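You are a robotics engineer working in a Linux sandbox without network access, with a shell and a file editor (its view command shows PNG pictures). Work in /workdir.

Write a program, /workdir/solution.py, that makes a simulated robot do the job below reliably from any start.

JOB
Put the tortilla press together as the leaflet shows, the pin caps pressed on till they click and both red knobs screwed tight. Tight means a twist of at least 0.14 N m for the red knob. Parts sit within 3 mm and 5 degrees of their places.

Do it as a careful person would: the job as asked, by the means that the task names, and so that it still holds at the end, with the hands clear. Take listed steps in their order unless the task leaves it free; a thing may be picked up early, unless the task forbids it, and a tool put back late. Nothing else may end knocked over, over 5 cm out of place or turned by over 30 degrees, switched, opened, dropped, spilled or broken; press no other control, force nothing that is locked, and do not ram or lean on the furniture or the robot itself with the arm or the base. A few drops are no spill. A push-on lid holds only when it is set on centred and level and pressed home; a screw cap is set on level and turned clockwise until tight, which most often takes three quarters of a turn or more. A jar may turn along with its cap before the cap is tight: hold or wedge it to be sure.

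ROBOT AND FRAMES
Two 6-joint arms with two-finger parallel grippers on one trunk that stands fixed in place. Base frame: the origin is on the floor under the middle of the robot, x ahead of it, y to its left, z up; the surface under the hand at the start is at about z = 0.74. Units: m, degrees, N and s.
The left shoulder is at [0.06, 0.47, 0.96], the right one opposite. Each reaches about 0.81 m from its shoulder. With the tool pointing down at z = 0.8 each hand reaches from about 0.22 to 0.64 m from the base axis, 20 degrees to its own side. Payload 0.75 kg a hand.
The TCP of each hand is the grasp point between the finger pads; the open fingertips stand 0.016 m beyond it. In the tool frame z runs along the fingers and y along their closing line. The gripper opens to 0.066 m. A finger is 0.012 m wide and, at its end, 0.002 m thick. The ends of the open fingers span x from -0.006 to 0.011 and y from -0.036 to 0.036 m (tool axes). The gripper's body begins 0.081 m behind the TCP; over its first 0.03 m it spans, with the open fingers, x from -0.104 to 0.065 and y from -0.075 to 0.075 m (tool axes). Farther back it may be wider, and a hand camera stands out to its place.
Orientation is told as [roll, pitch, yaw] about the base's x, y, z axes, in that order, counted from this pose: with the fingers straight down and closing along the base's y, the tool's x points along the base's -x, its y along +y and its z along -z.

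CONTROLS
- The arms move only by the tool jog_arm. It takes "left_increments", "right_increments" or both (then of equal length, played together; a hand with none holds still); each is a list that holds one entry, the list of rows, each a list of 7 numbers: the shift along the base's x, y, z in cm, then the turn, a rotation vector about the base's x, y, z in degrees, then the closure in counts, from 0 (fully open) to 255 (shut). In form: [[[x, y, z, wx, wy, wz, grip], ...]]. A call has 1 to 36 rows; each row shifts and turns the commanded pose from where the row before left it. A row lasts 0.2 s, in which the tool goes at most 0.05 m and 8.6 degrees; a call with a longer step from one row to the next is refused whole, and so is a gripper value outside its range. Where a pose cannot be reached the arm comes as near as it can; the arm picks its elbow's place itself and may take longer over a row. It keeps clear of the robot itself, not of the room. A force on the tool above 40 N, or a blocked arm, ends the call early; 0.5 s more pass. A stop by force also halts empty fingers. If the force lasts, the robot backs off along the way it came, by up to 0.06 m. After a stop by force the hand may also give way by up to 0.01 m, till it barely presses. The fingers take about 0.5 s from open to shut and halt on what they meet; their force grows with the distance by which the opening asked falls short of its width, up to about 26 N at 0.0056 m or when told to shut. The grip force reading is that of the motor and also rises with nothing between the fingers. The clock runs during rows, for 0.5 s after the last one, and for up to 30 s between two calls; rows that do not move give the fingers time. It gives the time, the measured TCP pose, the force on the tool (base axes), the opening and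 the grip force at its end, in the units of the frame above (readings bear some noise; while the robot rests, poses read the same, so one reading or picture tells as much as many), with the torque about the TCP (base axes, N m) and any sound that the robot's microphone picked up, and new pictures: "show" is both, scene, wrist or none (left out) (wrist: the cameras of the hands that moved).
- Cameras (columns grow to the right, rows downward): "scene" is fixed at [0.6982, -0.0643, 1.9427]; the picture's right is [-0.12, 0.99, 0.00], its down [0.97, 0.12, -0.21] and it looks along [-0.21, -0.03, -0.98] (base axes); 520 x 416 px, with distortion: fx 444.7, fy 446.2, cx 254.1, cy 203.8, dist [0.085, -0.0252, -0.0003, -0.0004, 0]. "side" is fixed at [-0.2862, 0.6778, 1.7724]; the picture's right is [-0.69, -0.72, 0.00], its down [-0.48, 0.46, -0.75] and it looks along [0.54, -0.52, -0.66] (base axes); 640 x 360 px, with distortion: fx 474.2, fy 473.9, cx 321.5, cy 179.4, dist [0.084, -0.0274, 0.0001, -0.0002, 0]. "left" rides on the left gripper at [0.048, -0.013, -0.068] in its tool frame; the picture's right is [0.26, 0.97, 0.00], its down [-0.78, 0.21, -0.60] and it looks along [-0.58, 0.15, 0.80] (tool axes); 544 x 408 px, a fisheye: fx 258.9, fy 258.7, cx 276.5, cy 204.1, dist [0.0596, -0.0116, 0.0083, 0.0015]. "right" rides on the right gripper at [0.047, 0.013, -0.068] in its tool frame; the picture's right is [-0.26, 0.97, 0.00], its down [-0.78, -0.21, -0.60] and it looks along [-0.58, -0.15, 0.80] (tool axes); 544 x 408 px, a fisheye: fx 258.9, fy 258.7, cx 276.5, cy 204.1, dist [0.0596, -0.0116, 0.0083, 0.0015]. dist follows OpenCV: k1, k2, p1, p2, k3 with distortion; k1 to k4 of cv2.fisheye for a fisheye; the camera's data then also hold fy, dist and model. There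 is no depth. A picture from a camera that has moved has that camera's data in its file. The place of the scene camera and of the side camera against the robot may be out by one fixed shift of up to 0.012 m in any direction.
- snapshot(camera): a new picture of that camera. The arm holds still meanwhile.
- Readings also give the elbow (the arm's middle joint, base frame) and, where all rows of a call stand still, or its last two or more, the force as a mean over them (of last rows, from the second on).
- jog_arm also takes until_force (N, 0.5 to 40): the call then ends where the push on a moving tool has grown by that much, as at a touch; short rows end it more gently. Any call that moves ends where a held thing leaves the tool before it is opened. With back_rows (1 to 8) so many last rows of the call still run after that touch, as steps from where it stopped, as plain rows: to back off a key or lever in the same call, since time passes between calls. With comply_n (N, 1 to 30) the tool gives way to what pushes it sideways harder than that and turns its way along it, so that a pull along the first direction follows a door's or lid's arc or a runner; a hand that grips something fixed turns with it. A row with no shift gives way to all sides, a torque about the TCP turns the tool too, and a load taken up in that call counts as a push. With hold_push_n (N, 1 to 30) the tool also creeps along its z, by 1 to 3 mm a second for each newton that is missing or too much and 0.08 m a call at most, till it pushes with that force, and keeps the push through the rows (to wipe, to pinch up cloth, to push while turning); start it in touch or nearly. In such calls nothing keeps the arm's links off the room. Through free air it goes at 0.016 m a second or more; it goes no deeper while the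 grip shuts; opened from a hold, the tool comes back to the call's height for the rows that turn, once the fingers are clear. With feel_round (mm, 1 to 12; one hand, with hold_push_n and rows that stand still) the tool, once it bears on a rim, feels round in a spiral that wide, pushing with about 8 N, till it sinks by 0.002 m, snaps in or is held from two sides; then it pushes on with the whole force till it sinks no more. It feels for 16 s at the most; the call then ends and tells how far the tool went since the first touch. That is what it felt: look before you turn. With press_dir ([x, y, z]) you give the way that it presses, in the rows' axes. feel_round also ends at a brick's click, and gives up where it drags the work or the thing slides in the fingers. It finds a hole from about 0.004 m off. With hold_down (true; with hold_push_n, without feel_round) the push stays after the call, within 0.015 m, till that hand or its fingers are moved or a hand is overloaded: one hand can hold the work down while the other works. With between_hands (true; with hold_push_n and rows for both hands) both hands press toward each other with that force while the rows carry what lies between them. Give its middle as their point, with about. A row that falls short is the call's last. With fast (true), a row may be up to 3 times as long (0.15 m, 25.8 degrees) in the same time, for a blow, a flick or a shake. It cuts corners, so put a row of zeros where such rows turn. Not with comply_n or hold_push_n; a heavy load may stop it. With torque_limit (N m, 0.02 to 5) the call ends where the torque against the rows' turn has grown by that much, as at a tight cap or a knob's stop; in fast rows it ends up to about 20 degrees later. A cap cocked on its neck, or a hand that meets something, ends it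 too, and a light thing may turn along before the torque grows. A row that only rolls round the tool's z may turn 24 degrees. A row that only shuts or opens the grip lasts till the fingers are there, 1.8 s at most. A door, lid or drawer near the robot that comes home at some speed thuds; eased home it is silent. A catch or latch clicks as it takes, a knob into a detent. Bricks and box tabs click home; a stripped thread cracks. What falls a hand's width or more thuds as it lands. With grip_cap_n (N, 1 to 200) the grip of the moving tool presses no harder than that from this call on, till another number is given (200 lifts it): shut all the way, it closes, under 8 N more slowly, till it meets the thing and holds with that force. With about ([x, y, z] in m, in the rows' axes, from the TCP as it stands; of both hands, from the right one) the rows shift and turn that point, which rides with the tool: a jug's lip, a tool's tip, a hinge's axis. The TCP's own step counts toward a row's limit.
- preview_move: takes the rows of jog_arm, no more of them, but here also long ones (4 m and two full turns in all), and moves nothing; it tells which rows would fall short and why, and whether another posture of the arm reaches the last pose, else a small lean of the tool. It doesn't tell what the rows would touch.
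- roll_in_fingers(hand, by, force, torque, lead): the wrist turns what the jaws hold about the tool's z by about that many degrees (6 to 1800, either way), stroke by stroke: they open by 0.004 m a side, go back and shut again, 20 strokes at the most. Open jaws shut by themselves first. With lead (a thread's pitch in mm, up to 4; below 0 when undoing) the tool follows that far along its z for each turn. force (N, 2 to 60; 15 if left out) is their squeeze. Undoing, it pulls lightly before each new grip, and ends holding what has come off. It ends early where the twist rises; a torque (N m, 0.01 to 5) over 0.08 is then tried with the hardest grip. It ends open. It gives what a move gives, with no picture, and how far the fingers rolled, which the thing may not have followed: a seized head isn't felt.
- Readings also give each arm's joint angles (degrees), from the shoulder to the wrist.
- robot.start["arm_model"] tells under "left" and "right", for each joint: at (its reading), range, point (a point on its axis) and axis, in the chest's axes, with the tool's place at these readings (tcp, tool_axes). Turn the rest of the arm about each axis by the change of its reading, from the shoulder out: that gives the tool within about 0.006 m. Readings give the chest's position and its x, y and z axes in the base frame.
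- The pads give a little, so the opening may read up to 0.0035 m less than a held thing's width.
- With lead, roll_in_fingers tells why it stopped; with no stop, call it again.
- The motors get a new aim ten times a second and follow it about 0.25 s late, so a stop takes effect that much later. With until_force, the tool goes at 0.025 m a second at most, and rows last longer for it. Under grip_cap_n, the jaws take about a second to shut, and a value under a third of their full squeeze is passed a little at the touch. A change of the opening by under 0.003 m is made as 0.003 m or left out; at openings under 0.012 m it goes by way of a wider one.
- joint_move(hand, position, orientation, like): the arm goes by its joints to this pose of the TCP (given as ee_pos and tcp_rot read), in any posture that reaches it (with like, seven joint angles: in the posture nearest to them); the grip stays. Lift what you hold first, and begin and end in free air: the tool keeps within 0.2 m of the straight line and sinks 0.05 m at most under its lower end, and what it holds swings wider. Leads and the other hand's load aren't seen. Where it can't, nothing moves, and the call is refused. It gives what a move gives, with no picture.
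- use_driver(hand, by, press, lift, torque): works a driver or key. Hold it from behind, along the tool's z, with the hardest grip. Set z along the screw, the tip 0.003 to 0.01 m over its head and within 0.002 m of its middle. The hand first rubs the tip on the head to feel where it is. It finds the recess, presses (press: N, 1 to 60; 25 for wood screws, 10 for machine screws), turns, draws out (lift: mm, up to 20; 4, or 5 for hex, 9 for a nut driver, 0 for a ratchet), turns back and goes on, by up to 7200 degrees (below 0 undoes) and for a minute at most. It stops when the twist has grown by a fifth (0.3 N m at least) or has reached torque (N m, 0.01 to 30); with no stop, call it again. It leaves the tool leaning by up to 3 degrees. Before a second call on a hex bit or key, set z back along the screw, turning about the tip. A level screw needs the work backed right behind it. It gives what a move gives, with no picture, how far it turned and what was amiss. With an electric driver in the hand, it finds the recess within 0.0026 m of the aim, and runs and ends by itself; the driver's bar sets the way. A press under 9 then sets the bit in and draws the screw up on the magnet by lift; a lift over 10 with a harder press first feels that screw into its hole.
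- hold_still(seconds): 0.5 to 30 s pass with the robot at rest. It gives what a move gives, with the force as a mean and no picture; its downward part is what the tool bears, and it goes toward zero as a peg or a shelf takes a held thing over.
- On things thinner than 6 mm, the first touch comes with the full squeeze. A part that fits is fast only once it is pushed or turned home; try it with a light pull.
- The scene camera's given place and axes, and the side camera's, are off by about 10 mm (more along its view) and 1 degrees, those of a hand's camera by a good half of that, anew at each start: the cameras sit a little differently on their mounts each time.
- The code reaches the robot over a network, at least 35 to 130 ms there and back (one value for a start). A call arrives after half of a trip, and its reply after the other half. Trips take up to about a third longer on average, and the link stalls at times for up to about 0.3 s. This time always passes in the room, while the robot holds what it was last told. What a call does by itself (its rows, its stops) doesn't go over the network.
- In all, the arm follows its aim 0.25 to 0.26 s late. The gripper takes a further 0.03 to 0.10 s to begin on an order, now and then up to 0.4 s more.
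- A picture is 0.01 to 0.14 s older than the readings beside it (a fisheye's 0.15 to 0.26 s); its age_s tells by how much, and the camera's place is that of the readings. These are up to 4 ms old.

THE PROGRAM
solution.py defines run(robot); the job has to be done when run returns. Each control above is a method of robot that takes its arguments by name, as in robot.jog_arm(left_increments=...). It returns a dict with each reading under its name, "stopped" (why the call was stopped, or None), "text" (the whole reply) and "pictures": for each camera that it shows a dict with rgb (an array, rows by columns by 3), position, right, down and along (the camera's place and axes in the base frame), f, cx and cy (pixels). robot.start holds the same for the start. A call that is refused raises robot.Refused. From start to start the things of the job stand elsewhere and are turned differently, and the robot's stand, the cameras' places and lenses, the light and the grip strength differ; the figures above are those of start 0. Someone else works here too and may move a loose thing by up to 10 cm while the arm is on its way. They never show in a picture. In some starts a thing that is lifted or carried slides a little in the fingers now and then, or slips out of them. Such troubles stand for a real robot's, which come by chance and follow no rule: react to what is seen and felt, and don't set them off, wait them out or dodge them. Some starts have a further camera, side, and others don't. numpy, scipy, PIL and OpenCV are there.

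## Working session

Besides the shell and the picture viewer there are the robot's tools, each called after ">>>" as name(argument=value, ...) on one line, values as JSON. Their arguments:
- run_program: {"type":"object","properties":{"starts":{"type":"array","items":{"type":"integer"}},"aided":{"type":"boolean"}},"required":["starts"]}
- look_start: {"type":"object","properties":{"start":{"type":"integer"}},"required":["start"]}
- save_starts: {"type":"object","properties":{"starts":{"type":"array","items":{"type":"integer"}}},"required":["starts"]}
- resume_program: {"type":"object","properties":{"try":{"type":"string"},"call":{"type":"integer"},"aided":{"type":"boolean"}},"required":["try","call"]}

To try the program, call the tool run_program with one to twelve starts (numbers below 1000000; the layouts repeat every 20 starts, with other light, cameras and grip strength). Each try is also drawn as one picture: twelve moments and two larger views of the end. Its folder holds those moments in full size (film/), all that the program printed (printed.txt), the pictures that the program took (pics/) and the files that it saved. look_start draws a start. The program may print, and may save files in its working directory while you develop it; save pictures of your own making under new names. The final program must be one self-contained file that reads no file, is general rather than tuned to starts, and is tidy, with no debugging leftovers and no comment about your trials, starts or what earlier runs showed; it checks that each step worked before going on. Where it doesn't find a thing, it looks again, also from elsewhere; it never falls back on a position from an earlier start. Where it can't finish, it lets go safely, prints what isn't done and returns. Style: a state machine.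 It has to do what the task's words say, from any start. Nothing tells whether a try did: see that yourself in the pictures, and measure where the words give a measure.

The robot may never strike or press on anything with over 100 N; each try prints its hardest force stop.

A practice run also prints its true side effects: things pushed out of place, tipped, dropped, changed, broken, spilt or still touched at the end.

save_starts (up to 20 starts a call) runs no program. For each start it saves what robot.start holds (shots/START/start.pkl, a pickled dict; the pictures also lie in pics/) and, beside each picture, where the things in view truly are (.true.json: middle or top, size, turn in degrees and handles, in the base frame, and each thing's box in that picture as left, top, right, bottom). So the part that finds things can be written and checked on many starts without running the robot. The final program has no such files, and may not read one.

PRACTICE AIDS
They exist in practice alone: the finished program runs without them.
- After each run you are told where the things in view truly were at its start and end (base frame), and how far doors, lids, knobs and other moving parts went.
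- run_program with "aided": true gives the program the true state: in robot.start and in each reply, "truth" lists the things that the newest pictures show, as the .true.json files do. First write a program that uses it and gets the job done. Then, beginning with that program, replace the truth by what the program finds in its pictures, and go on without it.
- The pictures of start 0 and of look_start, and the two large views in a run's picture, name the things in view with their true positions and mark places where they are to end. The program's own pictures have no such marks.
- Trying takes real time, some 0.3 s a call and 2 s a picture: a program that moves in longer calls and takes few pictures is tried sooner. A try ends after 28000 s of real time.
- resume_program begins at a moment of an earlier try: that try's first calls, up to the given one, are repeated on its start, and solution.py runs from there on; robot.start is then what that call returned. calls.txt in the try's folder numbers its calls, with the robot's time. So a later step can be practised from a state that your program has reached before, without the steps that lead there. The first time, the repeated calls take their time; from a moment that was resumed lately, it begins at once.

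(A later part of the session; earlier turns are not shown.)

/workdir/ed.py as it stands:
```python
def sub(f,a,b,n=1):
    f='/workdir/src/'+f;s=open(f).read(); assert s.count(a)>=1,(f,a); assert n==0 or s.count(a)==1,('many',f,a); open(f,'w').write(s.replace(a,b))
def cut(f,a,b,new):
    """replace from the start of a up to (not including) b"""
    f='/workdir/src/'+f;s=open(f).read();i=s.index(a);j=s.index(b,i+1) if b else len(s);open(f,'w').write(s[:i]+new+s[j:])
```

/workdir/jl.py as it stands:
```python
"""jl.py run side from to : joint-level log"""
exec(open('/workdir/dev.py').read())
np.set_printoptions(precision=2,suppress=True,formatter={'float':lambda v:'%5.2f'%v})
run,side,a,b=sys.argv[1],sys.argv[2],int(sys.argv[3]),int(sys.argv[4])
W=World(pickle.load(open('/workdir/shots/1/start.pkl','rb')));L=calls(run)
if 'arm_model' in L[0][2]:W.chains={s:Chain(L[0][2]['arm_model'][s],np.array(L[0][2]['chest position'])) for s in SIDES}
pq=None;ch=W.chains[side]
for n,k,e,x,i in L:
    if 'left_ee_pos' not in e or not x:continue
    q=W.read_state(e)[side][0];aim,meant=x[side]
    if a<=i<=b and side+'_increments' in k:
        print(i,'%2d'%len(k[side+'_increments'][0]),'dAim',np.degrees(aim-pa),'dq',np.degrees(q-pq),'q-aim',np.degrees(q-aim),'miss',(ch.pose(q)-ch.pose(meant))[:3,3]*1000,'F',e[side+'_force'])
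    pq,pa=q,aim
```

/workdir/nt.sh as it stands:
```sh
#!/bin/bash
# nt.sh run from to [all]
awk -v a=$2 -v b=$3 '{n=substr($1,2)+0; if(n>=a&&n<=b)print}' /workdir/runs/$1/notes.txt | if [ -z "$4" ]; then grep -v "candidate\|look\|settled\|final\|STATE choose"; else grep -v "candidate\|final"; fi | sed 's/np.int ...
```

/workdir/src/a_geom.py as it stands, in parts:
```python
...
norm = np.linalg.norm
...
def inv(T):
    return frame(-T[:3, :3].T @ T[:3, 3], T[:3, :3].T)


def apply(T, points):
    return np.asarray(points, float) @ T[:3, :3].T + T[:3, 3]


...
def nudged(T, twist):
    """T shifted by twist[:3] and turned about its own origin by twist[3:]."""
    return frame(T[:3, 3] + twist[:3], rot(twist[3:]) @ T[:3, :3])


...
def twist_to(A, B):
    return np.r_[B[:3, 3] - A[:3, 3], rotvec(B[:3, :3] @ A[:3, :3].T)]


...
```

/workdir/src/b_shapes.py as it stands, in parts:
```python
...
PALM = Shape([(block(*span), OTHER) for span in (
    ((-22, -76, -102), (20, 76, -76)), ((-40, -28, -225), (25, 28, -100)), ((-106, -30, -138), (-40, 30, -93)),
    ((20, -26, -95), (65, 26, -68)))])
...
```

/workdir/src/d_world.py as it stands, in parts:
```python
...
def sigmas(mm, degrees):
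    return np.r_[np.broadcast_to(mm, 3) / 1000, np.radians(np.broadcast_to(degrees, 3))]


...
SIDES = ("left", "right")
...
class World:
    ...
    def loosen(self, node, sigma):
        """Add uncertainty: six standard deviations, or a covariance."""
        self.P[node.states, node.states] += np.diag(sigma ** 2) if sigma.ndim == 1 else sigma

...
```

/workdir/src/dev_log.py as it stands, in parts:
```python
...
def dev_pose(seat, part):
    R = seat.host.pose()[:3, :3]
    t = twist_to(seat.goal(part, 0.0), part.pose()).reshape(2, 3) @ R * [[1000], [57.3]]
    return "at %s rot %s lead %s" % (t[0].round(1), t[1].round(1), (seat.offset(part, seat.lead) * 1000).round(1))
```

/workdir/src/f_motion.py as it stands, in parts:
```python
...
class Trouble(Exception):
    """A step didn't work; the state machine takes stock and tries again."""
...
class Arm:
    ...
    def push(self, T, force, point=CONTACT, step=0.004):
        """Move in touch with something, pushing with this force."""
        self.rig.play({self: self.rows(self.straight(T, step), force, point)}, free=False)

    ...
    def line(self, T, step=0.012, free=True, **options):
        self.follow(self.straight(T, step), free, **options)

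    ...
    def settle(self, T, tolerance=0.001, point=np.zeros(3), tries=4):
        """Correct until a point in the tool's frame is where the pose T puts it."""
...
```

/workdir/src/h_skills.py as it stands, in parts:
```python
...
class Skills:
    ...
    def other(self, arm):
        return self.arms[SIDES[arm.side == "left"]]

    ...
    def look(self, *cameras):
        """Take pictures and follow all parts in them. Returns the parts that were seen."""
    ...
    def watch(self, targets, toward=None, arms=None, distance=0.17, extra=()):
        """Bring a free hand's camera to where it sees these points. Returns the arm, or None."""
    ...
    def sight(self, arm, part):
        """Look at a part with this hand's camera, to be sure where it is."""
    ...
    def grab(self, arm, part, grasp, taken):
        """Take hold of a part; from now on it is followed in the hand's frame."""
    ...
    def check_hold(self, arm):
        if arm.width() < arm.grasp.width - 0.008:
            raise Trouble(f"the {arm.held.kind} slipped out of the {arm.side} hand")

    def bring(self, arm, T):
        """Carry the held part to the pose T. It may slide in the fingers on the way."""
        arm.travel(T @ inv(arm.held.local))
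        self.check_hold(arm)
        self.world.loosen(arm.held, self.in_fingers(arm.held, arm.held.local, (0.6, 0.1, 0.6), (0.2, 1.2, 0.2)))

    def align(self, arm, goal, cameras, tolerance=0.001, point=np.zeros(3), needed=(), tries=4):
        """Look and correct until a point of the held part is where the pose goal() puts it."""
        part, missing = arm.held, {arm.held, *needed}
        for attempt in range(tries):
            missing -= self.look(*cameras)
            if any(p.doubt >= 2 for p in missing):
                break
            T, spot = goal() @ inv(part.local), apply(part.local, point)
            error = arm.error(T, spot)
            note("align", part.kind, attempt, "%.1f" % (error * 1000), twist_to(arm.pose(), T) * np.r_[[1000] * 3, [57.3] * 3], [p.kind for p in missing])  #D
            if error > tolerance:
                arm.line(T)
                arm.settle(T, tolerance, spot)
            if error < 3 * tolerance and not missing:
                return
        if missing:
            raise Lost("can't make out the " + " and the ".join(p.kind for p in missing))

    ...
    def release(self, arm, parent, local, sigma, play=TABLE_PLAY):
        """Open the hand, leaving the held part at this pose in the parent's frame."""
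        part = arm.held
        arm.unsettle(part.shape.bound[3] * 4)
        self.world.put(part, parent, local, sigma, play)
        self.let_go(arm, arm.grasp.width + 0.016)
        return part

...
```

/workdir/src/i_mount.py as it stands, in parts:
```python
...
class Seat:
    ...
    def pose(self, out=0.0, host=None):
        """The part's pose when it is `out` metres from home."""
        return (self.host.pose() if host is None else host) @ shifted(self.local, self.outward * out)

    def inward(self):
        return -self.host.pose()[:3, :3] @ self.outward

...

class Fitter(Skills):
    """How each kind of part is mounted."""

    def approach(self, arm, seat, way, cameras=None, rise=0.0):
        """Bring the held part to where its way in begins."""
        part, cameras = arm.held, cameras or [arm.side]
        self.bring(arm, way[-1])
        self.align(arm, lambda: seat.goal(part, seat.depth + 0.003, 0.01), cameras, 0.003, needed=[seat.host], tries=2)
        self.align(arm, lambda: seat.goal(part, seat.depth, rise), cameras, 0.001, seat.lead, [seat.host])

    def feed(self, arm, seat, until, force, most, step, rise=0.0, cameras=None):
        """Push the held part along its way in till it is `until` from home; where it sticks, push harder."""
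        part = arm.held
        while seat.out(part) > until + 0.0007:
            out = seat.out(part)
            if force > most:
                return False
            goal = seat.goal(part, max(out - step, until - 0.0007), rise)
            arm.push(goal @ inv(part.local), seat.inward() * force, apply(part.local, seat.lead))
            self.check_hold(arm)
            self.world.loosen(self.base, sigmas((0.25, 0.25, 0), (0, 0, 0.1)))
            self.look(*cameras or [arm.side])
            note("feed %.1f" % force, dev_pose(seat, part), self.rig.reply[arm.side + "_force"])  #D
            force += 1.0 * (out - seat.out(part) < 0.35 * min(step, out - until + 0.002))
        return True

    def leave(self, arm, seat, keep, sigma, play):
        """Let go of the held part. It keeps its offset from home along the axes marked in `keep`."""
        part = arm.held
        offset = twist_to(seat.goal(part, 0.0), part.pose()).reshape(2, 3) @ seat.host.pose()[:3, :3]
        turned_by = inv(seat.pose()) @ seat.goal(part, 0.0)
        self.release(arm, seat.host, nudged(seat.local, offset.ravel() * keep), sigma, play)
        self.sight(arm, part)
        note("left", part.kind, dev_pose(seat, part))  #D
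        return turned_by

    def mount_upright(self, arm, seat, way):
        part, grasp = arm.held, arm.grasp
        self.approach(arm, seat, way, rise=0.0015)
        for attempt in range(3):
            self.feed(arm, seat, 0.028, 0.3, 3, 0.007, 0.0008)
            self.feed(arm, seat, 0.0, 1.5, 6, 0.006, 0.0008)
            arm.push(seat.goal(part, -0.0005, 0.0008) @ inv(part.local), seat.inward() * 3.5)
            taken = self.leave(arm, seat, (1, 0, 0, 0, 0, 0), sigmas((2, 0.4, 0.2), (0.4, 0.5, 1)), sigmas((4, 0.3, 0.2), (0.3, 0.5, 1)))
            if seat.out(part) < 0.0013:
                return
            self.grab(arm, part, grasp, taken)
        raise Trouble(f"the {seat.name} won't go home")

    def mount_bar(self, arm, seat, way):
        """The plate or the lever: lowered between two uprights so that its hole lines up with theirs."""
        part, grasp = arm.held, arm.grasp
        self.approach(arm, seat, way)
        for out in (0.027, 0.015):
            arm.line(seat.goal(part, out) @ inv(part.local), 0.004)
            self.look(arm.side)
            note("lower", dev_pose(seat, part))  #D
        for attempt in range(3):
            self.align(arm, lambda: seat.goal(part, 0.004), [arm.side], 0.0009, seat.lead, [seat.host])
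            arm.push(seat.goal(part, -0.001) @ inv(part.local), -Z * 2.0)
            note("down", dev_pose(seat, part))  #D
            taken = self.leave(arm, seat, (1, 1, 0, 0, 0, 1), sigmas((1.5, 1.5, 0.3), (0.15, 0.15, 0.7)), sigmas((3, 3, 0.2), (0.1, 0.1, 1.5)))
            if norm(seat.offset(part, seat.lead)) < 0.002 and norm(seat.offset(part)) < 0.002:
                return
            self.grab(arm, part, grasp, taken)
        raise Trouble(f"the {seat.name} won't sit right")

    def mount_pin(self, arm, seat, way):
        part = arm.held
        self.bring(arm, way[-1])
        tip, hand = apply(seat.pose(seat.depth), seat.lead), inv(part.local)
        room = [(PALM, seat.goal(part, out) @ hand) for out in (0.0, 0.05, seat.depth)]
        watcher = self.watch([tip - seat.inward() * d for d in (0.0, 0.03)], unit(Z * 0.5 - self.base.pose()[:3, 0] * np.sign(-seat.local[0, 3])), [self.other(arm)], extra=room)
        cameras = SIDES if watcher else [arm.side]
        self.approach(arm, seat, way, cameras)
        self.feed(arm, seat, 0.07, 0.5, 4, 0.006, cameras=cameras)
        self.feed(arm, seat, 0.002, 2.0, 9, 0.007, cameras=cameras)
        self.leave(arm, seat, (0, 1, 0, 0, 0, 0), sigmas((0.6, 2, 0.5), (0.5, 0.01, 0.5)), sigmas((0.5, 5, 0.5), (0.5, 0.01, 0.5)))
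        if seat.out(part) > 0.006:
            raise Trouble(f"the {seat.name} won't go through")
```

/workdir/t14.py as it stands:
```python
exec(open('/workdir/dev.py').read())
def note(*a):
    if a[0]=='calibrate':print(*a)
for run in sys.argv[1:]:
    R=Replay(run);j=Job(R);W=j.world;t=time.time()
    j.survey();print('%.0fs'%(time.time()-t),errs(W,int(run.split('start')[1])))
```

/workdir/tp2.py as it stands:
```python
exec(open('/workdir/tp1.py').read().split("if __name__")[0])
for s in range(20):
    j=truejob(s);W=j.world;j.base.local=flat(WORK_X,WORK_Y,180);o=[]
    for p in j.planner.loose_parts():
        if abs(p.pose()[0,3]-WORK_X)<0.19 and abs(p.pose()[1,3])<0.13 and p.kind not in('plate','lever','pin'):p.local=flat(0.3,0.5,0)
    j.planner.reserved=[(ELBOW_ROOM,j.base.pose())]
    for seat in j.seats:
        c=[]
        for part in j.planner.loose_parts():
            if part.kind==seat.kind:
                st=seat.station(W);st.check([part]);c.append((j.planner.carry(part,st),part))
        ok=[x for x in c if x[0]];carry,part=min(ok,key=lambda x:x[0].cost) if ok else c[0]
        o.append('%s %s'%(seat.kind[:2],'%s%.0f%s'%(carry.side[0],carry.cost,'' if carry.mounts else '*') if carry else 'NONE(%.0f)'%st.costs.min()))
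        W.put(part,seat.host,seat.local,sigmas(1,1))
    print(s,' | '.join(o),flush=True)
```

```bash
cd /workdir && export OMP_NUM_THREADS=1 && python3 jl.py 017_start12 right 92 99 | cut -c1-200;  ./nt.sh 017_start12 15 36 | grep "base"; python3 jl.py 017_start12 right 22 32 | sed 's/dAim.*q-aim/q-aim/'; python3 jl.py 017_start12 right 199 208 | cut -c1-200
```

```text
92  3 dAim [-0.90  0.61 -1.21  0.06  0.61 -0.91] dq [-0.82  0.59 -1.09  0.02  0.45 -0.71] q-aim [ 0.53  0.65  0.61  0.21  0.00  0.03] miss [ 2.15 -0.35 -0.42] F [-3.4, -5.7, -2.1]
93  1 dAim [ 0.00  0.00  0.00  0.00  0.00  0.00] dq [-0.01  0.04 -0.08 -0.00  0.08 -0.00] q-aim [ 0.52  0.68  0.53  0.21  0.08  0.02] miss [ 0.10  0.04  0.05] F [-3.2, -6.0, -1.5]
94  3 dAim [-0.84  0.64 -1.25  0.05  0.61 -0.82] dq [-0.88  0.74 -1.43  0.03  0.67 -0.84] q-aim [ 0.48  0.79  0.35  0.19  0.14 -0.00] miss [ 2.90 -0.08 -0.44] F [-3.6, -7.2, -0.2]
95  1 dAim [ 0.00  0.00  0.00  0.00  0.00  0.00] dq [-0.02  0.06 -0.11  0.05  0.10 -0.07] q-aim [ 0.46  0.85  0.24  0.24  0.24 -0.07] miss [ 0.02  0.11 -0.03] F [-3.9, -6.9, -0.8]
96  1 dAim [-1.24 -1.50 -0.69 -0.16 -0.15 -0.35] dq [-0.81  0.03 -0.28  0.01 -0.29 -0.31] q-aim [ 0.89  2.38  0.65  0.41  0.10 -0.03] miss [ 7.56 -0.80  0.53] F [-2.0, 0.0, -8.7]
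97  2 dAim [ 1.08  1.94  0.00  0.46  0.00  0.00] dq [-0.14  0.33 -0.41  0.01  0.32 -0.12] q-aim [-0.33  0.77  0.24 -0.05  0.41 -0.15] miss [ 1.26 -0.26 -1.07] F [-2.1, -6.1, 1.1]
98  3 dAim [ 0.00  0.00  0.00  0.00  0.00  0.00] dq [-0.00  0.01 -0.02 -0.02 -0.12  0.00] q-aim [-0.33  0.77  0.22 -0.07  0.29 -0.15] miss [ 0.28  0.45  0.02] F [1.8, 4.1, -1.3]
99  7 dAim [-0.43 -5.26 -3.46 -0.11  7.16  0.29] dq [-0.16 -3.41 -3.39  0.08  7.03  0.19] q-aim [-0.06  2.62  0.29  0.11  0.17 -0.24] miss [ 1.21  0.13 -0.83] F [-0.1, 0.7, -3.0]
[18 43] == STATE place_base
[18 43] base at [0.441 -0.037] -169.64079454797195
[24 57] gripped base 39.1 force 29.7
[31 74] == STATE place_base
[31 74] base at [0.367 0.004] -179.42709551261706
22  1 q-aim [ 0.01  0.22  0.00  0.17  0.09 -0.16] miss [-0.18 -0.19 -0.20] F [0.0, 1.1, 1.9]
23  5 q-aim [ 0.21  0.18  0.16 -0.16 -0.06  0.47] miss [-0.94 -0.42 -0.00] F [0.9, 0.6, 2.0]
24  3 q-aim [ 0.20  0.22  0.18 -0.11 -0.06  0.40] miss [-0.19 -0.21 -0.46] F [0.5, -0.1, 5.4]
25 17 q-aim [-2.28  1.75 -0.05 -0.45  0.06 -0.70] miss [-5.45  2.64  0.45] F [8.6, 6.7, -0.7]
26  2 q-aim [ 0.53  1.40  0.78 -0.03 -0.29  0.85] miss [-2.40  0.97  0.17] F [-2.1, -1.8, -5.2]
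27  3 q-aim [ 0.53  1.40  0.78 -0.00 -0.17  0.84] miss [-0.21 -0.32  0.08] F [-0.8, -1.5, -1.1]
28  7 q-aim [-0.05  2.48  0.42  0.02  0.31 -0.11] miss [-1.05 -1.16 -3.89] F [0.4, 1.0, -2.8]
29  1 q-aim [-0.04  2.20  0.39 -0.00  0.28 -0.09] miss [ 0.30  0.93  2.64] F [2.1, 4.3, -2.0]
30 35 q-aim [-0.05  0.94 -0.12  0.08 -0.05 -0.52] miss [ 0.50 -0.99  1.28] F [4.2, 2.3, 1.1]
199  3 dAim [ 0.92 -1.15  2.57  0.59 -1.20 -0.58] dq [ 0.30 -1.43  2.94  0.90 -1.76 -1.20] q-aim [-0.81  2.42 -0.50 -0.18  0.13 -0.32] miss [ 0.43 -0.58  0.96] F [9.9, 4.7, -1.6]
200  1 dAim [ 0.00  0.00  0.00  0.00  0.00  0.00] dq [ 0.01 -0.02  0.04 -0.00 -0.05 -0.00] q-aim [-0.81  2.41 -0.46 -0.18  0.09 -0.33] miss [-0.03 -0.02 -0.05] F [8.9, 5.6, -1.5]
201  3 dAim [ 0.32 -1.01  2.06  0.47 -1.05 -0.55] dq [ 0.03 -0.93  1.90  0.53 -1.18 -0.57] q-aim [-1.10  2.49 -0.62 -0.12 -0.04 -0.34] miss [ 3.41 -2.39  0.85] F [12.3, 7.5, -3.5]
202  1 dAim [ 0.00  0.00  0.00  0.00  0.00  0.00] dq [ 0.01 -0.04  0.09  0.01 -0.03 -0.01] q-aim [-1.09  2.45 -0.53 -0.11 -0.08 -0.36] miss [-0.25 -0.08 -0.07] F [11.0, 5.7, -2.5]
203  3 dAim [ 0.50 -0.65  1.49  0.29 -0.69  0.25] dq [ 0.09 -0.73  1.39  0.04 -0.81  0.17] q-aim [-1.50  2.38 -0.63 -0.35 -0.20 -0.44] miss [ 3.38 -2.90  0.71] F [11.3, 5.8, -2.6]
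204  1 dAim [ 0.00  0.00  0.00  0.00  0.00  0.00] dq [ 0.01 -0.06  0.10  0.02 -0.05  0.03] q-aim [-1.49  2.32 -0.53 -0.33 -0.25 -0.41] miss [-0.20 -0.07  0.06] F [10.5, 4.2, -2.5]
205  3 dAim [ 0.47 -0.69  1.57  0.31 -0.70 -0.46] dq [ 0.25 -0.72  1.33 -0.00 -0.66  0.00] q-aim [-1.71  2.29 -0.77 -0.64 -0.20  0.05] miss [ 1.89 -1.80  0.89] F [10.6, 4.7, -3.1]
206  1 dAim [ 0.00  0.00  0.00  0.00  0.00  0.00] dq [ 0.01 -0.03  0.05  0.02  0.02 -0.01] q-aim [-1.70  2.26 -0.71 -0.63 -0.19  0.04] miss [-0.29 -0.05 -0.02] F [10.4, 5.0, -2.7]
207  3 dAim [ 0.21 -0.89  1.79  0.43 -0.99  0.11] dq [ 0.15 -0.99  2.05  0.78 -1.11 -0.62] q-aim [-1.76  2.16 -0.45 -0.27 -0.31 -0.69] miss [ 1.28 -2.22  0.78] F [12.2, 4.9, -3.4]
208  1 dAim [ 0.00  0.00  0.00  0.00  0.00  0.00] dq [ 0.05 -0.01 -0.01 -0.18  0.01  0.22] q-aim [-1.72  2.15 -0.46 -0.45 -0.30 -0.47] miss [-0.25  0.02 -0.12] F [11.0, 4.2, -2.5]
```

```bash
cd /workdir && export OMP_NUM_THREADS=1
python3 - <<'E'
from ed import *
cut('i_mount.py','class Fitter(Skills):',None,'''class Fitter(Skills):
    """How each kind of part is mounted."""

    def post_watcher(self, arm, seat):
        """Have the other hand's camera watch the held part's way in. Returns the cameras to use."""
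        part = arm.held
        poses = [seat.goal(part, out) for out in (seat.depth + 0.01, seat.depth / 2, 0.0)]
        room = [(shape, T) for T in poses for shape, T in ((PALM, T @ inv(part.local)), (part.shape, T))]
        targets = [apply(poses[0], seat.lead), apply(poses[1], seat.lead), apply(poses[0], seat.lead * 0.6)]
        toward = (targets[0] - self.base.pose()[:3, 3]) @ self.base.pose()[:3, 0] * self.base.pose()[:3, 0] + Z * 0.08
        return SIDES if self.watch(targets, toward, [self.other(arm)], extra=room) else [arm.side]

    def approach(self, arm, seat, way, watched=False, rise=0.0):
        """Bring the held part to where its way in begins. Returns the cameras that see it there."""
        part = arm.held
        self.bring(arm, way[-1])
        cameras = self.post_watcher(arm, seat) if watched else [arm.side]
        self.align(arm, lambda: seat.goal(part, seat.depth + 0.004, 0.008), cameras, 0.003, needed=[seat.host], tries=2)
        self.align(arm, lambda: seat.goal(part, seat.depth, rise), cameras, 0.001, seat.lead)
        return cameras

    def feed(self, arm, seat, cameras, engaged, until, force, most, step, rise=0.0):
        """Push the held part along its way in till it is `until` from home; where it sticks, push harder.
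        It is guided once it is nearer than `engaged`."""
        part, lift = arm.held, 0.0
        while seat.out(part) > until + 0.0007:
            out = seat.out(part)
            if force > most:
                return False
            goal = seat.goal(part, max(out - step, until - 0.0005), rise + lift)
            arm.push(goal @ inv(part.local), seat.inward() * force * (1 if out < engaged else 0.3), apply(part.local, seat.lead))
            self.check_hold(arm)
            self.world.loosen(self.base, sigmas((1.0, 1.0, 0), (0, 0, 0.3)))
            self.look(*cameras)
            note("feed %.1f" % force, dev_pose(seat, part), self.base.pose()[:2, 3] * 1000)  #D
            lift = np.clip(lift + 0.6 * (rise - seat.offset(part, seat.lead)[2]), -0.0015, 0.0015)
            force += 0.5 * (out - seat.out(part) < 0.35 * min(step, out - until + 0.002))
        return True

    def leave(self, arm, seat, keep, sigma, play):
        """Let go of the held part. It keeps its offset from home along the axes marked in `keep`."""
        part = arm.held
        offset = twist_to(seat.goal(part, 0.0), part.pose()).reshape(2, 3) @ seat.host.pose()[:3, :3]
        turned_by = inv(seat.pose()) @ seat.goal(part, 0.0)
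        self.release(arm, seat.host, nudged(seat.local, offset.ravel() * keep), sigma, play)
        self.sight(arm, part)
        note("left", part.kind, dev_pose(seat, part))  #D
        return turned_by

    def mount_upright(self, arm, seat, way):
        part, grasp = arm.held, arm.grasp
        self.approach(arm, seat, way, rise=0.0008)
        for attempt in range(4):
            self.feed(arm, seat, [arm.side], 0.03, 0.0, 1.0, 1.6, 0.004, 0.0007)
            taken = self.leave(arm, seat, (1, 0, 0, 0, 0, 0), sigmas((2, 0.4, 0.2), (0.4, 0.5, 1)), sigmas((4, 0.3, 0.2), (0.3, 0.5, 1)))
            if seat.out(part) < 0.0015:
                return
            self.grab(arm, part, grasp, taken)
        raise Trouble(f"the {seat.name} won't go home")

    def mount_bar(self, arm, seat, way):
        """The plate or the lever: lowered between two uprights so that its hole lines up with theirs."""
        part, grasp = arm.held, arm.grasp
        cameras = self.approach(arm, seat, way, watched=True)
        for out in (0.036, 0.027, 0.015):
            arm.line(seat.goal(part, out) @ inv(part.local), 0.004)
            self.look(*cameras)
            note("lower", dev_pose(seat, part))  #D
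        for attempt in range(3):
            self.align(arm, lambda: seat.goal(part, 0.004), cameras, 0.0009, seat.lead)
            arm.push(seat.goal(part, -0.001) @ inv(part.local), -Z * 2.0)
            note("down", dev_pose(seat, part))  #D
            taken = self.leave(arm, seat, (1, 1, 0, 0, 0, 1), sigmas((1.5, 1.5, 0.3), (0.15, 0.15, 0.7)), sigmas((3, 3, 0.2), (0.1, 0.1, 1.5)))
            self.look(*cameras)
            note("left", part.kind, dev_pose(seat, part))  #D
            if norm(seat.offset(part, seat.lead)) < 0.002 and norm(seat.offset(part)) < 0.002:
                return
            self.grab(arm, part, grasp, taken)
        raise Trouble(f"the {seat.name} won't sit right")

    def mount_pin(self, arm, seat, way):
        part = arm.held
        cameras = self.approach(arm, seat, way, watched=True)
        self.feed(arm, seat, cameras, 0.078, 0.002, 1.0, 4, 0.005)
        self.leave(arm, seat, (0, 1, 0, 0, 0, 0), sigmas((0.6, 2, 0.5), (0.5, 0.01, 0.5)), sigmas((0.5, 5, 0.5), (0.5, 0.01, 0.5)))
        if seat.out(part) > 0.006:
            raise Trouble(f"the {seat.name} won't go through")


''')
sub('h_skills.py','''            if error > tolerance:
                arm.line(T)
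                arm.settle(T, tolerance, spot)
            if error < 3 * tolerance and not missing:''','''            if error > tolerance:
                arm.line(T)
                arm.settle(T, tolerance, spot)
            if error < 3 * tolerance and not missing:''')
E
python3 build.py; grep "STATE" runs/017_start16/notes.txt | tail -5;  grep "STATE fetch" runs/017_start12/notes.txt; echo "017_start16 260" > resume.txt
```

```text
2227 lines
[196 317] == STATE choose
[198 322] == STATE fetch
[258 391] == STATE choose
[260 397] == STATE fetch
[273 420] == STATE recover
[32 74] == STATE fetch
[70 122] == STATE fetch
[102 175] == STATE fetch
[157 245] == STATE fetch
[175 280] == STATE fetch
[224 344] == STATE fetch
[225 344] == STATE fetch
[226 344] == STATE fetch
```

>>> resume_program(try="017_start16", call=260)

```text
start 16: the program ran to its end; ended at 704 s after 201 calls; force stops 0; side effects: none; picture: runs/018_start16/film.png
truly, at the start (base frame, m): press base middle [0.524, -0.065, 0.756], turned -95.0 degrees; short upright middle [0.522, -0.246, 0.781], turned 10.0 degrees; tall upright middle [0.383, -0.048, 0.795], turned -31.0 degrees; short upright middle [0.328, -0.25, 0.781], turned 25.0 degrees; tall upright middle [0.39, 0.053, 0.795], turned -69.0 degrees; pressing plate middle [0.612, -0.45, 0.763], turned -170.0 degrees; press lever middle [0.589, 0.17, 0.759], turned 180.0 degrees; hinge pin middle [0.346, 0.279, 0.761], turned -79.0 degrees; hinge pin middle [0.357, 0.224, 0.761], turned -79.0 degrees; red knob middle [0.316, -0.405, 0.758], turned 133.0 degrees; red knob middle [0.58, 0.285, 0.758], turned 133.0 degrees; pin cap middle [0.378, -0.313, 0.751], turned -66.0 degrees; pin cap middle [0.37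, -0.439, 0.751], turned -67.0 degrees; pin rest middle [0.354, 0.252, 0.751], turned -79.0 degrees; leaflet middle [0.774, -0.076, 0.873], turned -91.0 degrees
truly, at the end (base frame, m): press base middle [0.369, 0.023, 0.756], turned -179.0 degrees; short upright middle [0.26, -0.005, 0.781], turned -179.0 degrees; tall upright middle [0.479, 0.052, 0.795], turned 1.0 degrees; short upright middle [0.258, 0.047, 0.781], turned 1.0 degrees; tall upright middle [0.48, -0.002, 0.795], turned 1.0 degrees; pressing plate middle [0.349, 0.022, 0.795], turned -179.0 degrees; press lever middle [0.353, 0.021, 0.837], turned -179.0 degrees; hinge pin middle [0.479, 0.029, 0.832], turned -180.0 degrees; hinge pin middle [0.259, 0.023, 0.804], turned -178.0 degrees; red knob middle [0.316, -0.405, 0.758], turned 133.0 degrees; red knob middle [0.58, 0.285, 0.758], turned 133.0 degrees; pin cap middle [0.378, -0.313, 0.751], turned -66.0 degrees; pin cap middle [0.37, -0.439, 0.751], turned -67.0 degrees; pin rest middle [0.354, 0.253, 0.751], turned -79.0 degrees
```

```bash
cd /workdir; ./nt.sh 018_start16 0 999
```

```text
[260 397] resumed 396.9 396.9
[260 397] drift [([-0. , -0.007, -0.008, 0. , 0.008, 0. ]), ([0.003, -0.017, -0.001, 0.002, 0.015, 0.002])]
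[260 397] == STATE fetch
[260 397] carry plate cost 0.8 direct 0.8 ((1), (12)) []
[266 407] gripped plate 29.8 force 25.1
[269 417] watch left 15.0
[271 425] align plate 0 15.9 [0.349 -2.578 -14.677 -0.667 0.775 -0.633] []
[274 428] align plate 1 2.0 [0.739 0.546 1.588 0.005 -0.101 -0.205] []
[275 429] align plate 0 10.7 [0.76 0.587 -10.28 0.049 -0.114 -0.2 ] []
[278 432] shifted rest right 0.65 2.2 -> 0.82 0.9 [2.241 -2.777 -2.858 -0.003 0.193 -0.161]
[278 432] align plate 1 1.1 [0.645 0.209 1.013 0.131 -0.213 -0.038] []
[285 439] lower at [1.1 -0.4 37. ] rot [-0.1 0.1 0. ] lead [1.2 -0.3 36.7]
[287 441] lower at [0.5 -1. 26.8] rot [-0.1 0.1 0. ] lead [0.6 -0.9 26.6]
[289 444] lower at [-0.5 0.8 14.7] rot [-0.1 0.1 0.2] lead [-0.5 1.3 14.5]
[290 445] align plate 0 10.4 [-0.481 1.123 -10.38 -0.058 0.129 -0.183] []
[296 450] align plate 1 1.9 [-0.55 -1.045 -1.457 0.011 0.102 0.059] []
[302 454] down at [0.6 0.6 1.3] rot [0.1 -0. 0.1] lead [0.6 0.8 1.4]
[306 459] left plate at [0.2 0.5 0.5] rot [0.1 0.1 0.3] lead [0.3 1.1 0.3]
[307 460] left plate at [0.3 0.6 0.6] rot [0. 0.2 0.4] lead [0.4 1.4 0.2]
[310 471] == STATE fetch
[310 471] carry pin cost 4.8 direct 4.8 ((0), (4)) []
[310 471] carry pin cost 5.2 direct 5.2 ((0), (5)) []
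[312 476] shifted base left 0.25 1.7 -> 0.98 4.2 [-19.337 -5.038 -6.082 -0.061 0.345 -0.345]
[312 476] shifted plate left 0.57 3.0 -> 0.79 2.7 [4.342 3.622 6.104 -0.059 -0.269 0.235]
[314 478] shifted plate left 0.18 2.2 -> 0.78 4.0 [11.67 0.138 -1.227 0.278 -0.186 0.486]
[314 478] shifted rest left 0.44 2.8 -> 0.89 1.5 [-2.265 2.141 3.269 -0.061 -0.066 0.224]
[317 482] gripped pin 20.6 force 25.1
[320 492] watch right 5.6
[322 499] shifted base left 0.35 0.6 -> 0.94 4.3 [4.56 -8.305 -16.893 -0.466 0.347 0.042]
[322 499] shifted plate left 0.82 4.7 -> 0.91 3.2 [3.656 5.491 6.752 0.047 0.051 -0.17 ]
[322 499] shifted rest left 0.51 2.3 -> 0.79 1.5 [-4.088 -3.46 -5.018 -0.054 0.723 -0.428]
[322 499] align pin 0 13.2 [0.437 0.945 -12.373 -1.005 -0.607 -0.556] []
[324 501] shifted plate right 0.26 2.5 -> 0.82 3.6 [-7.807 0.138 -2.664 -0.575 0.252 -0.115]
[324 501] align pin 1 0.7 [0.144 -0.127 0.457 -0.086 0.232 0.01 ] []
[325 502] align pin 0 8.6 [0.257 -4.395 -7.484 -0.173 0.175 0.053] []
[329 506] shifted rest left 0.57 0.6 -> 0.86 0.9 [3.379 0.311 -0.431 0.091 -0.025 -0.044]
[329 506] align pin 1 0.9 [-0.012 -0.007 -0.225 0.19 -0.125 0.222] []
[331 508] feed 1.0 at [-0.7 -87.8 0.4] rot [-0. -0.1 -0.4] lead [-0.1 -87.8 0.4] [364.984 21.169]
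[333 510] feed 1.0 at [0. -82.6 0.4] rot [0. -0.1 -0. ] lead [0.1 -82.6 0.4] [365.276 20.727]
[335 512] shifted plate left 0.55 2.4 -> 0.90 2.6 [0.378 0.952 2.734 -0.123 1.27 -0.168]
[335 512] feed 1.0 at [0. -77.2 0.3] rot [-0.1 -0.2 -0.2] lead [0.4 -77.2 0.1] [364.566 20.854]
[337 514] feed 1.0 at [0.3 -70.1 0.3] rot [0. -0.2 -0.2] lead [0.5 -70.1 0.3] [364.909 20.796]
[339 516] feed 1.0 at [0.2 -63.5 0.3] rot [0.1 -0.1 -0.2] lead [0.6 -63.5 0.5] [365.018 20.798]
[341 518] feed 1.0 at [0.8 -58.2 0. ] rot [0.1 -0.1 0.2] lead [0.5 -58.2 0.2] [365.214 20.753]
[343 520] feed 1.0 at [0.6 -51.5 0.2] rot [0.1 0.1 0.2] lead [0.3 -51.5 0.4] [365.026 20.924]
[345 522] feed 1.0 at [0.1 -44.1 0.3] rot [0.1 0.2 0.1] lead [-0.1 -44.1 0.4] [364.977 21.042]
[347 524] feed 1.0 at [0.5 -35.5 -0.3] rot [0.3 -0.2 0.1] lead [0.3 -35.5 0.2] [365.006 21.207]
[349 526] feed 1.0 at [-0.4 -27.1 0.2] rot [0.2 0.1 0.1] lead [-0.5 -27.1 0.5] [364.767 21.356]
[351 528] feed 1.0 at [0.9 -20.1 -0.2] rot [0.2 0.1 0.2] lead [0.6 -20.1 0.1] [365.168 21.443]
[353 530] feed 1.0 at [0.4 -13.5 -0.3] rot [0.2 0.1 0.1] lead [0.2 -13.5 -0. ] [365.149 21.543]
[355 532] feed 1.0 at [0.9 -6.9 0.3] rot [0. 0. 0.2] lead [0.5 -6.9 0.3] [365.295 21.584]
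[357 534] feed 1.0 at [0.6 -0. 0.1] rot [0. -0. 0.5] lead [-0.2 -0. 0.1] [364.858 21.714]
[361 540] left pin at [0.9 -1. 0. ] rot [-0.4 -0. -0. ] lead [0.9 -1. -0.6]
[364 550] shifted rest scene 0.47 1.5 -> 0.84 1.8 [7.673 5.798 -1.031 0.019 0.249 0.895]
[364 550] == STATE fetch
[364 550] carry lever cost 3.1 direct 3.1 ((0), (6)) []
[372 565] gripped lever 29.8 force 24.9
[374 573] watch right 17.2
[376 581] shifted plate left 0.63 2.6 -> 0.95 2.5 [-2.182 4.654 0.41 -0.28 -0.229 0.769]
[376 581] align lever 0 17.5 [2.086 -1.92 -14.629 -3.387 -0.028 0.298] []
[378 583] align lever 1 2.4 [1.205 -1.611 0.84 -0.105 -0.168 -0.022] []
[379 584] align lever 0 11.4 [1.21 -1.733 -11.358 -0.139 -0.129 -0.027] []
[381 586] align lever 1 0.8 [-0.115 -0.096 -0.318 0.055 0.119 -0.069] []
[383 588] lower at [0.1 -0.8 34.8] rot [-0.1 0.1 0.1] lead [0.1 -1.1 35. ]
[385 590] lower at [-0.8 0.3 27. ] rot [0.1 0.2 0.1] lead [-0.7 0.1 27.5]
[387 593] lower at [-1.1 -0.8 14. ] rot [0.2 0.1 -0.2] lead [-1.1 -0.5 14.1]
[388 594] shifted lever left 0.60 0.6 -> 0.76 0.5 [-0.015 0.466 0.41 -0.338 0.333 0.171]
[388 594] align lever 0 10.1 [-0.677 -1.095 -9.673 0.625 -0.006 0.221] []
[391 597] align lever 1 0.5 [0.026 -0.712 0.252 0.189 0.004 0.334] []
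[392 598] down at [0.1 0.5 2.9] rot [0.3 0.4 -0.3] lead [0.2 1.1 3.8]
[396 603] shifted pin left 0.60 1.1 -> 0.82 1.0 [-0.152 -1.302 -0.361 -0.745 -1.394 4.497]
[396 603] left lever at [0.4 1. 0. ] rot [-0.2 -0.1 -0.1] lead [0.4 1.3 -0.1]
[397 604] left lever at [0.2 0.5 0.3] rot [-0.3 -0.1 -0.1] lead [0.2 0.8 0.1]
[400 620] shifted pin scene 0.59 1.0 -> 0.84 0.9 [-1.121 0.989 -0.298 -0.03 -1.011 -4.135]
[400 620] == STATE fetch
[400 620] carry pin cost 3.2 direct 3.2 ((0), (5)) []
[402 624] shifted base left 0.50 1.4 -> 0.96 2.2 [-4.464 0.015 4.65 0.064 -0.043 -0.096]
[407 631] gripped pin 20.6 force 25.3
[410 641] watch right 16.4
[412 648] shifted base left 0.92 4.8 -> 0.92 2.8 [-4.409 -0.941 -3.858 -0.647 -0.043 -0.224]
[412 648] align pin 0 19.4 [3.254 6.45 -17.097 0.925 -0.353 0.13 ] []
[414 650] align pin 1 1.1 [0.452 -0.081 0.349 -0.153 0.017 0.681] []
[415 651] align pin 0 8.8 [0.582 -4.087 -7.307 -0.203 0.022 0.728] []
[418 654] align pin 1 1.1 [0.089 0.743 -0.625 0.001 0.002 -0.122] []
[424 658] feed 1.0 at [-0.5 -88.2 0.6] rot [0.2 0.2 0.1] lead [-0.7 -88.2 0.9] [364.859 21.328]
[426 660] feed 1.0 at [-1.2 -83.5 -0.3] rot [0.1 0. 0.1] lead [-1.4 -83.5 -0.2] [364.767 21.393]
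[428 662] feed 1.0 at [-2.7 -80.4 -0.3] rot [-0. 0.1 0.1] lead [-2.9 -80.4 -0.3] [364.984 21.131]
[430 665] feed 1.0 at [-2.1 -79.8 -0.2] rot [-0.2 0.4 0.1] lead [-2.3 -79.8 -0.5] [365.496 21.016]
[432 667] feed 1.5 at [-0.4 -73.5 0.7] rot [-0.1 0. -0.1] lead [-0.2 -73.5 0.4] [365.001 21.08 ]
[434 669] feed 1.5 at [-0.4 -64.8 0.5] rot [-0.1 -0.1 0.1] lead [-0.5 -64.8 0.2] [365.087 21.12 ]
[436 671] feed 1.5 at [-0.4 -57.5 0.3] rot [-0.3 -0. 0. ] lead [-0.4 -57.5 -0.1] [365.147 21.31 ]
[438 673] feed 1.5 at [0.1 -50.5 -0.3] rot [-0.1 -0.2 0. ] lead [0. -50.5 -0.4] [365.175 21.247]
[440 675] feed 1.5 at [0. -43.6 -0. ] rot [-0.3 -0.1 0.1] lead [-0.1 -43.6 -0.4] [365.243 21.345]
[442 677] feed 1.5 at [0.1 -36.8 -0.1] rot [0. 0.1 0.1] lead [-0.1 -36.8 -0.1] [365.089 21.287]
[444 679] shifted tall left 0.59 2.1 -> 0.76 2.1 [-0.611 0.514 -0.16 0.257 -1.033 0.945]
[444 679] feed 1.5 at [0.1 -30.9 -0.2] rot [0. 0.1 0. ] lead [0. -30.9 -0.2] [365.087 21.422]
[446 681] feed 1.5 at [-0.2 -24.7 -0.2] rot [-0. 0.1 -0.1] lead [0. -24.7 -0.2] [365.007 21.378]
[448 683] feed 1.5 at [0.2 -18.5 0.1] rot [-0.1 -0. -0.1] lead [0.4 -18.5 -0.1] [365.294 21.552]
[450 685] feed 1.5 at [0.4 -12.7 0.2] rot [-0.2 0. -0.1] lead [0.6 -12.7 -0.1] [365.384 21.719]
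[452 687] feed 1.5 at [0.3 -6.8 0.7] rot [-0.1 0.1 -0.1] lead [0.6 -6.8 0.4] [365.326 21.856]
[454 689] feed 1.5 at [0.7 -0.8 0.8] rot [-0.1 0.1 0.2] lead [0.4 -0.8 0.7] [365.373 22.172]
[458 694] left pin at [-0.6 -3.2 -0.1] rot [-0.2 0. 0.3] lead [-1.1 -3.2 -0.4]
```

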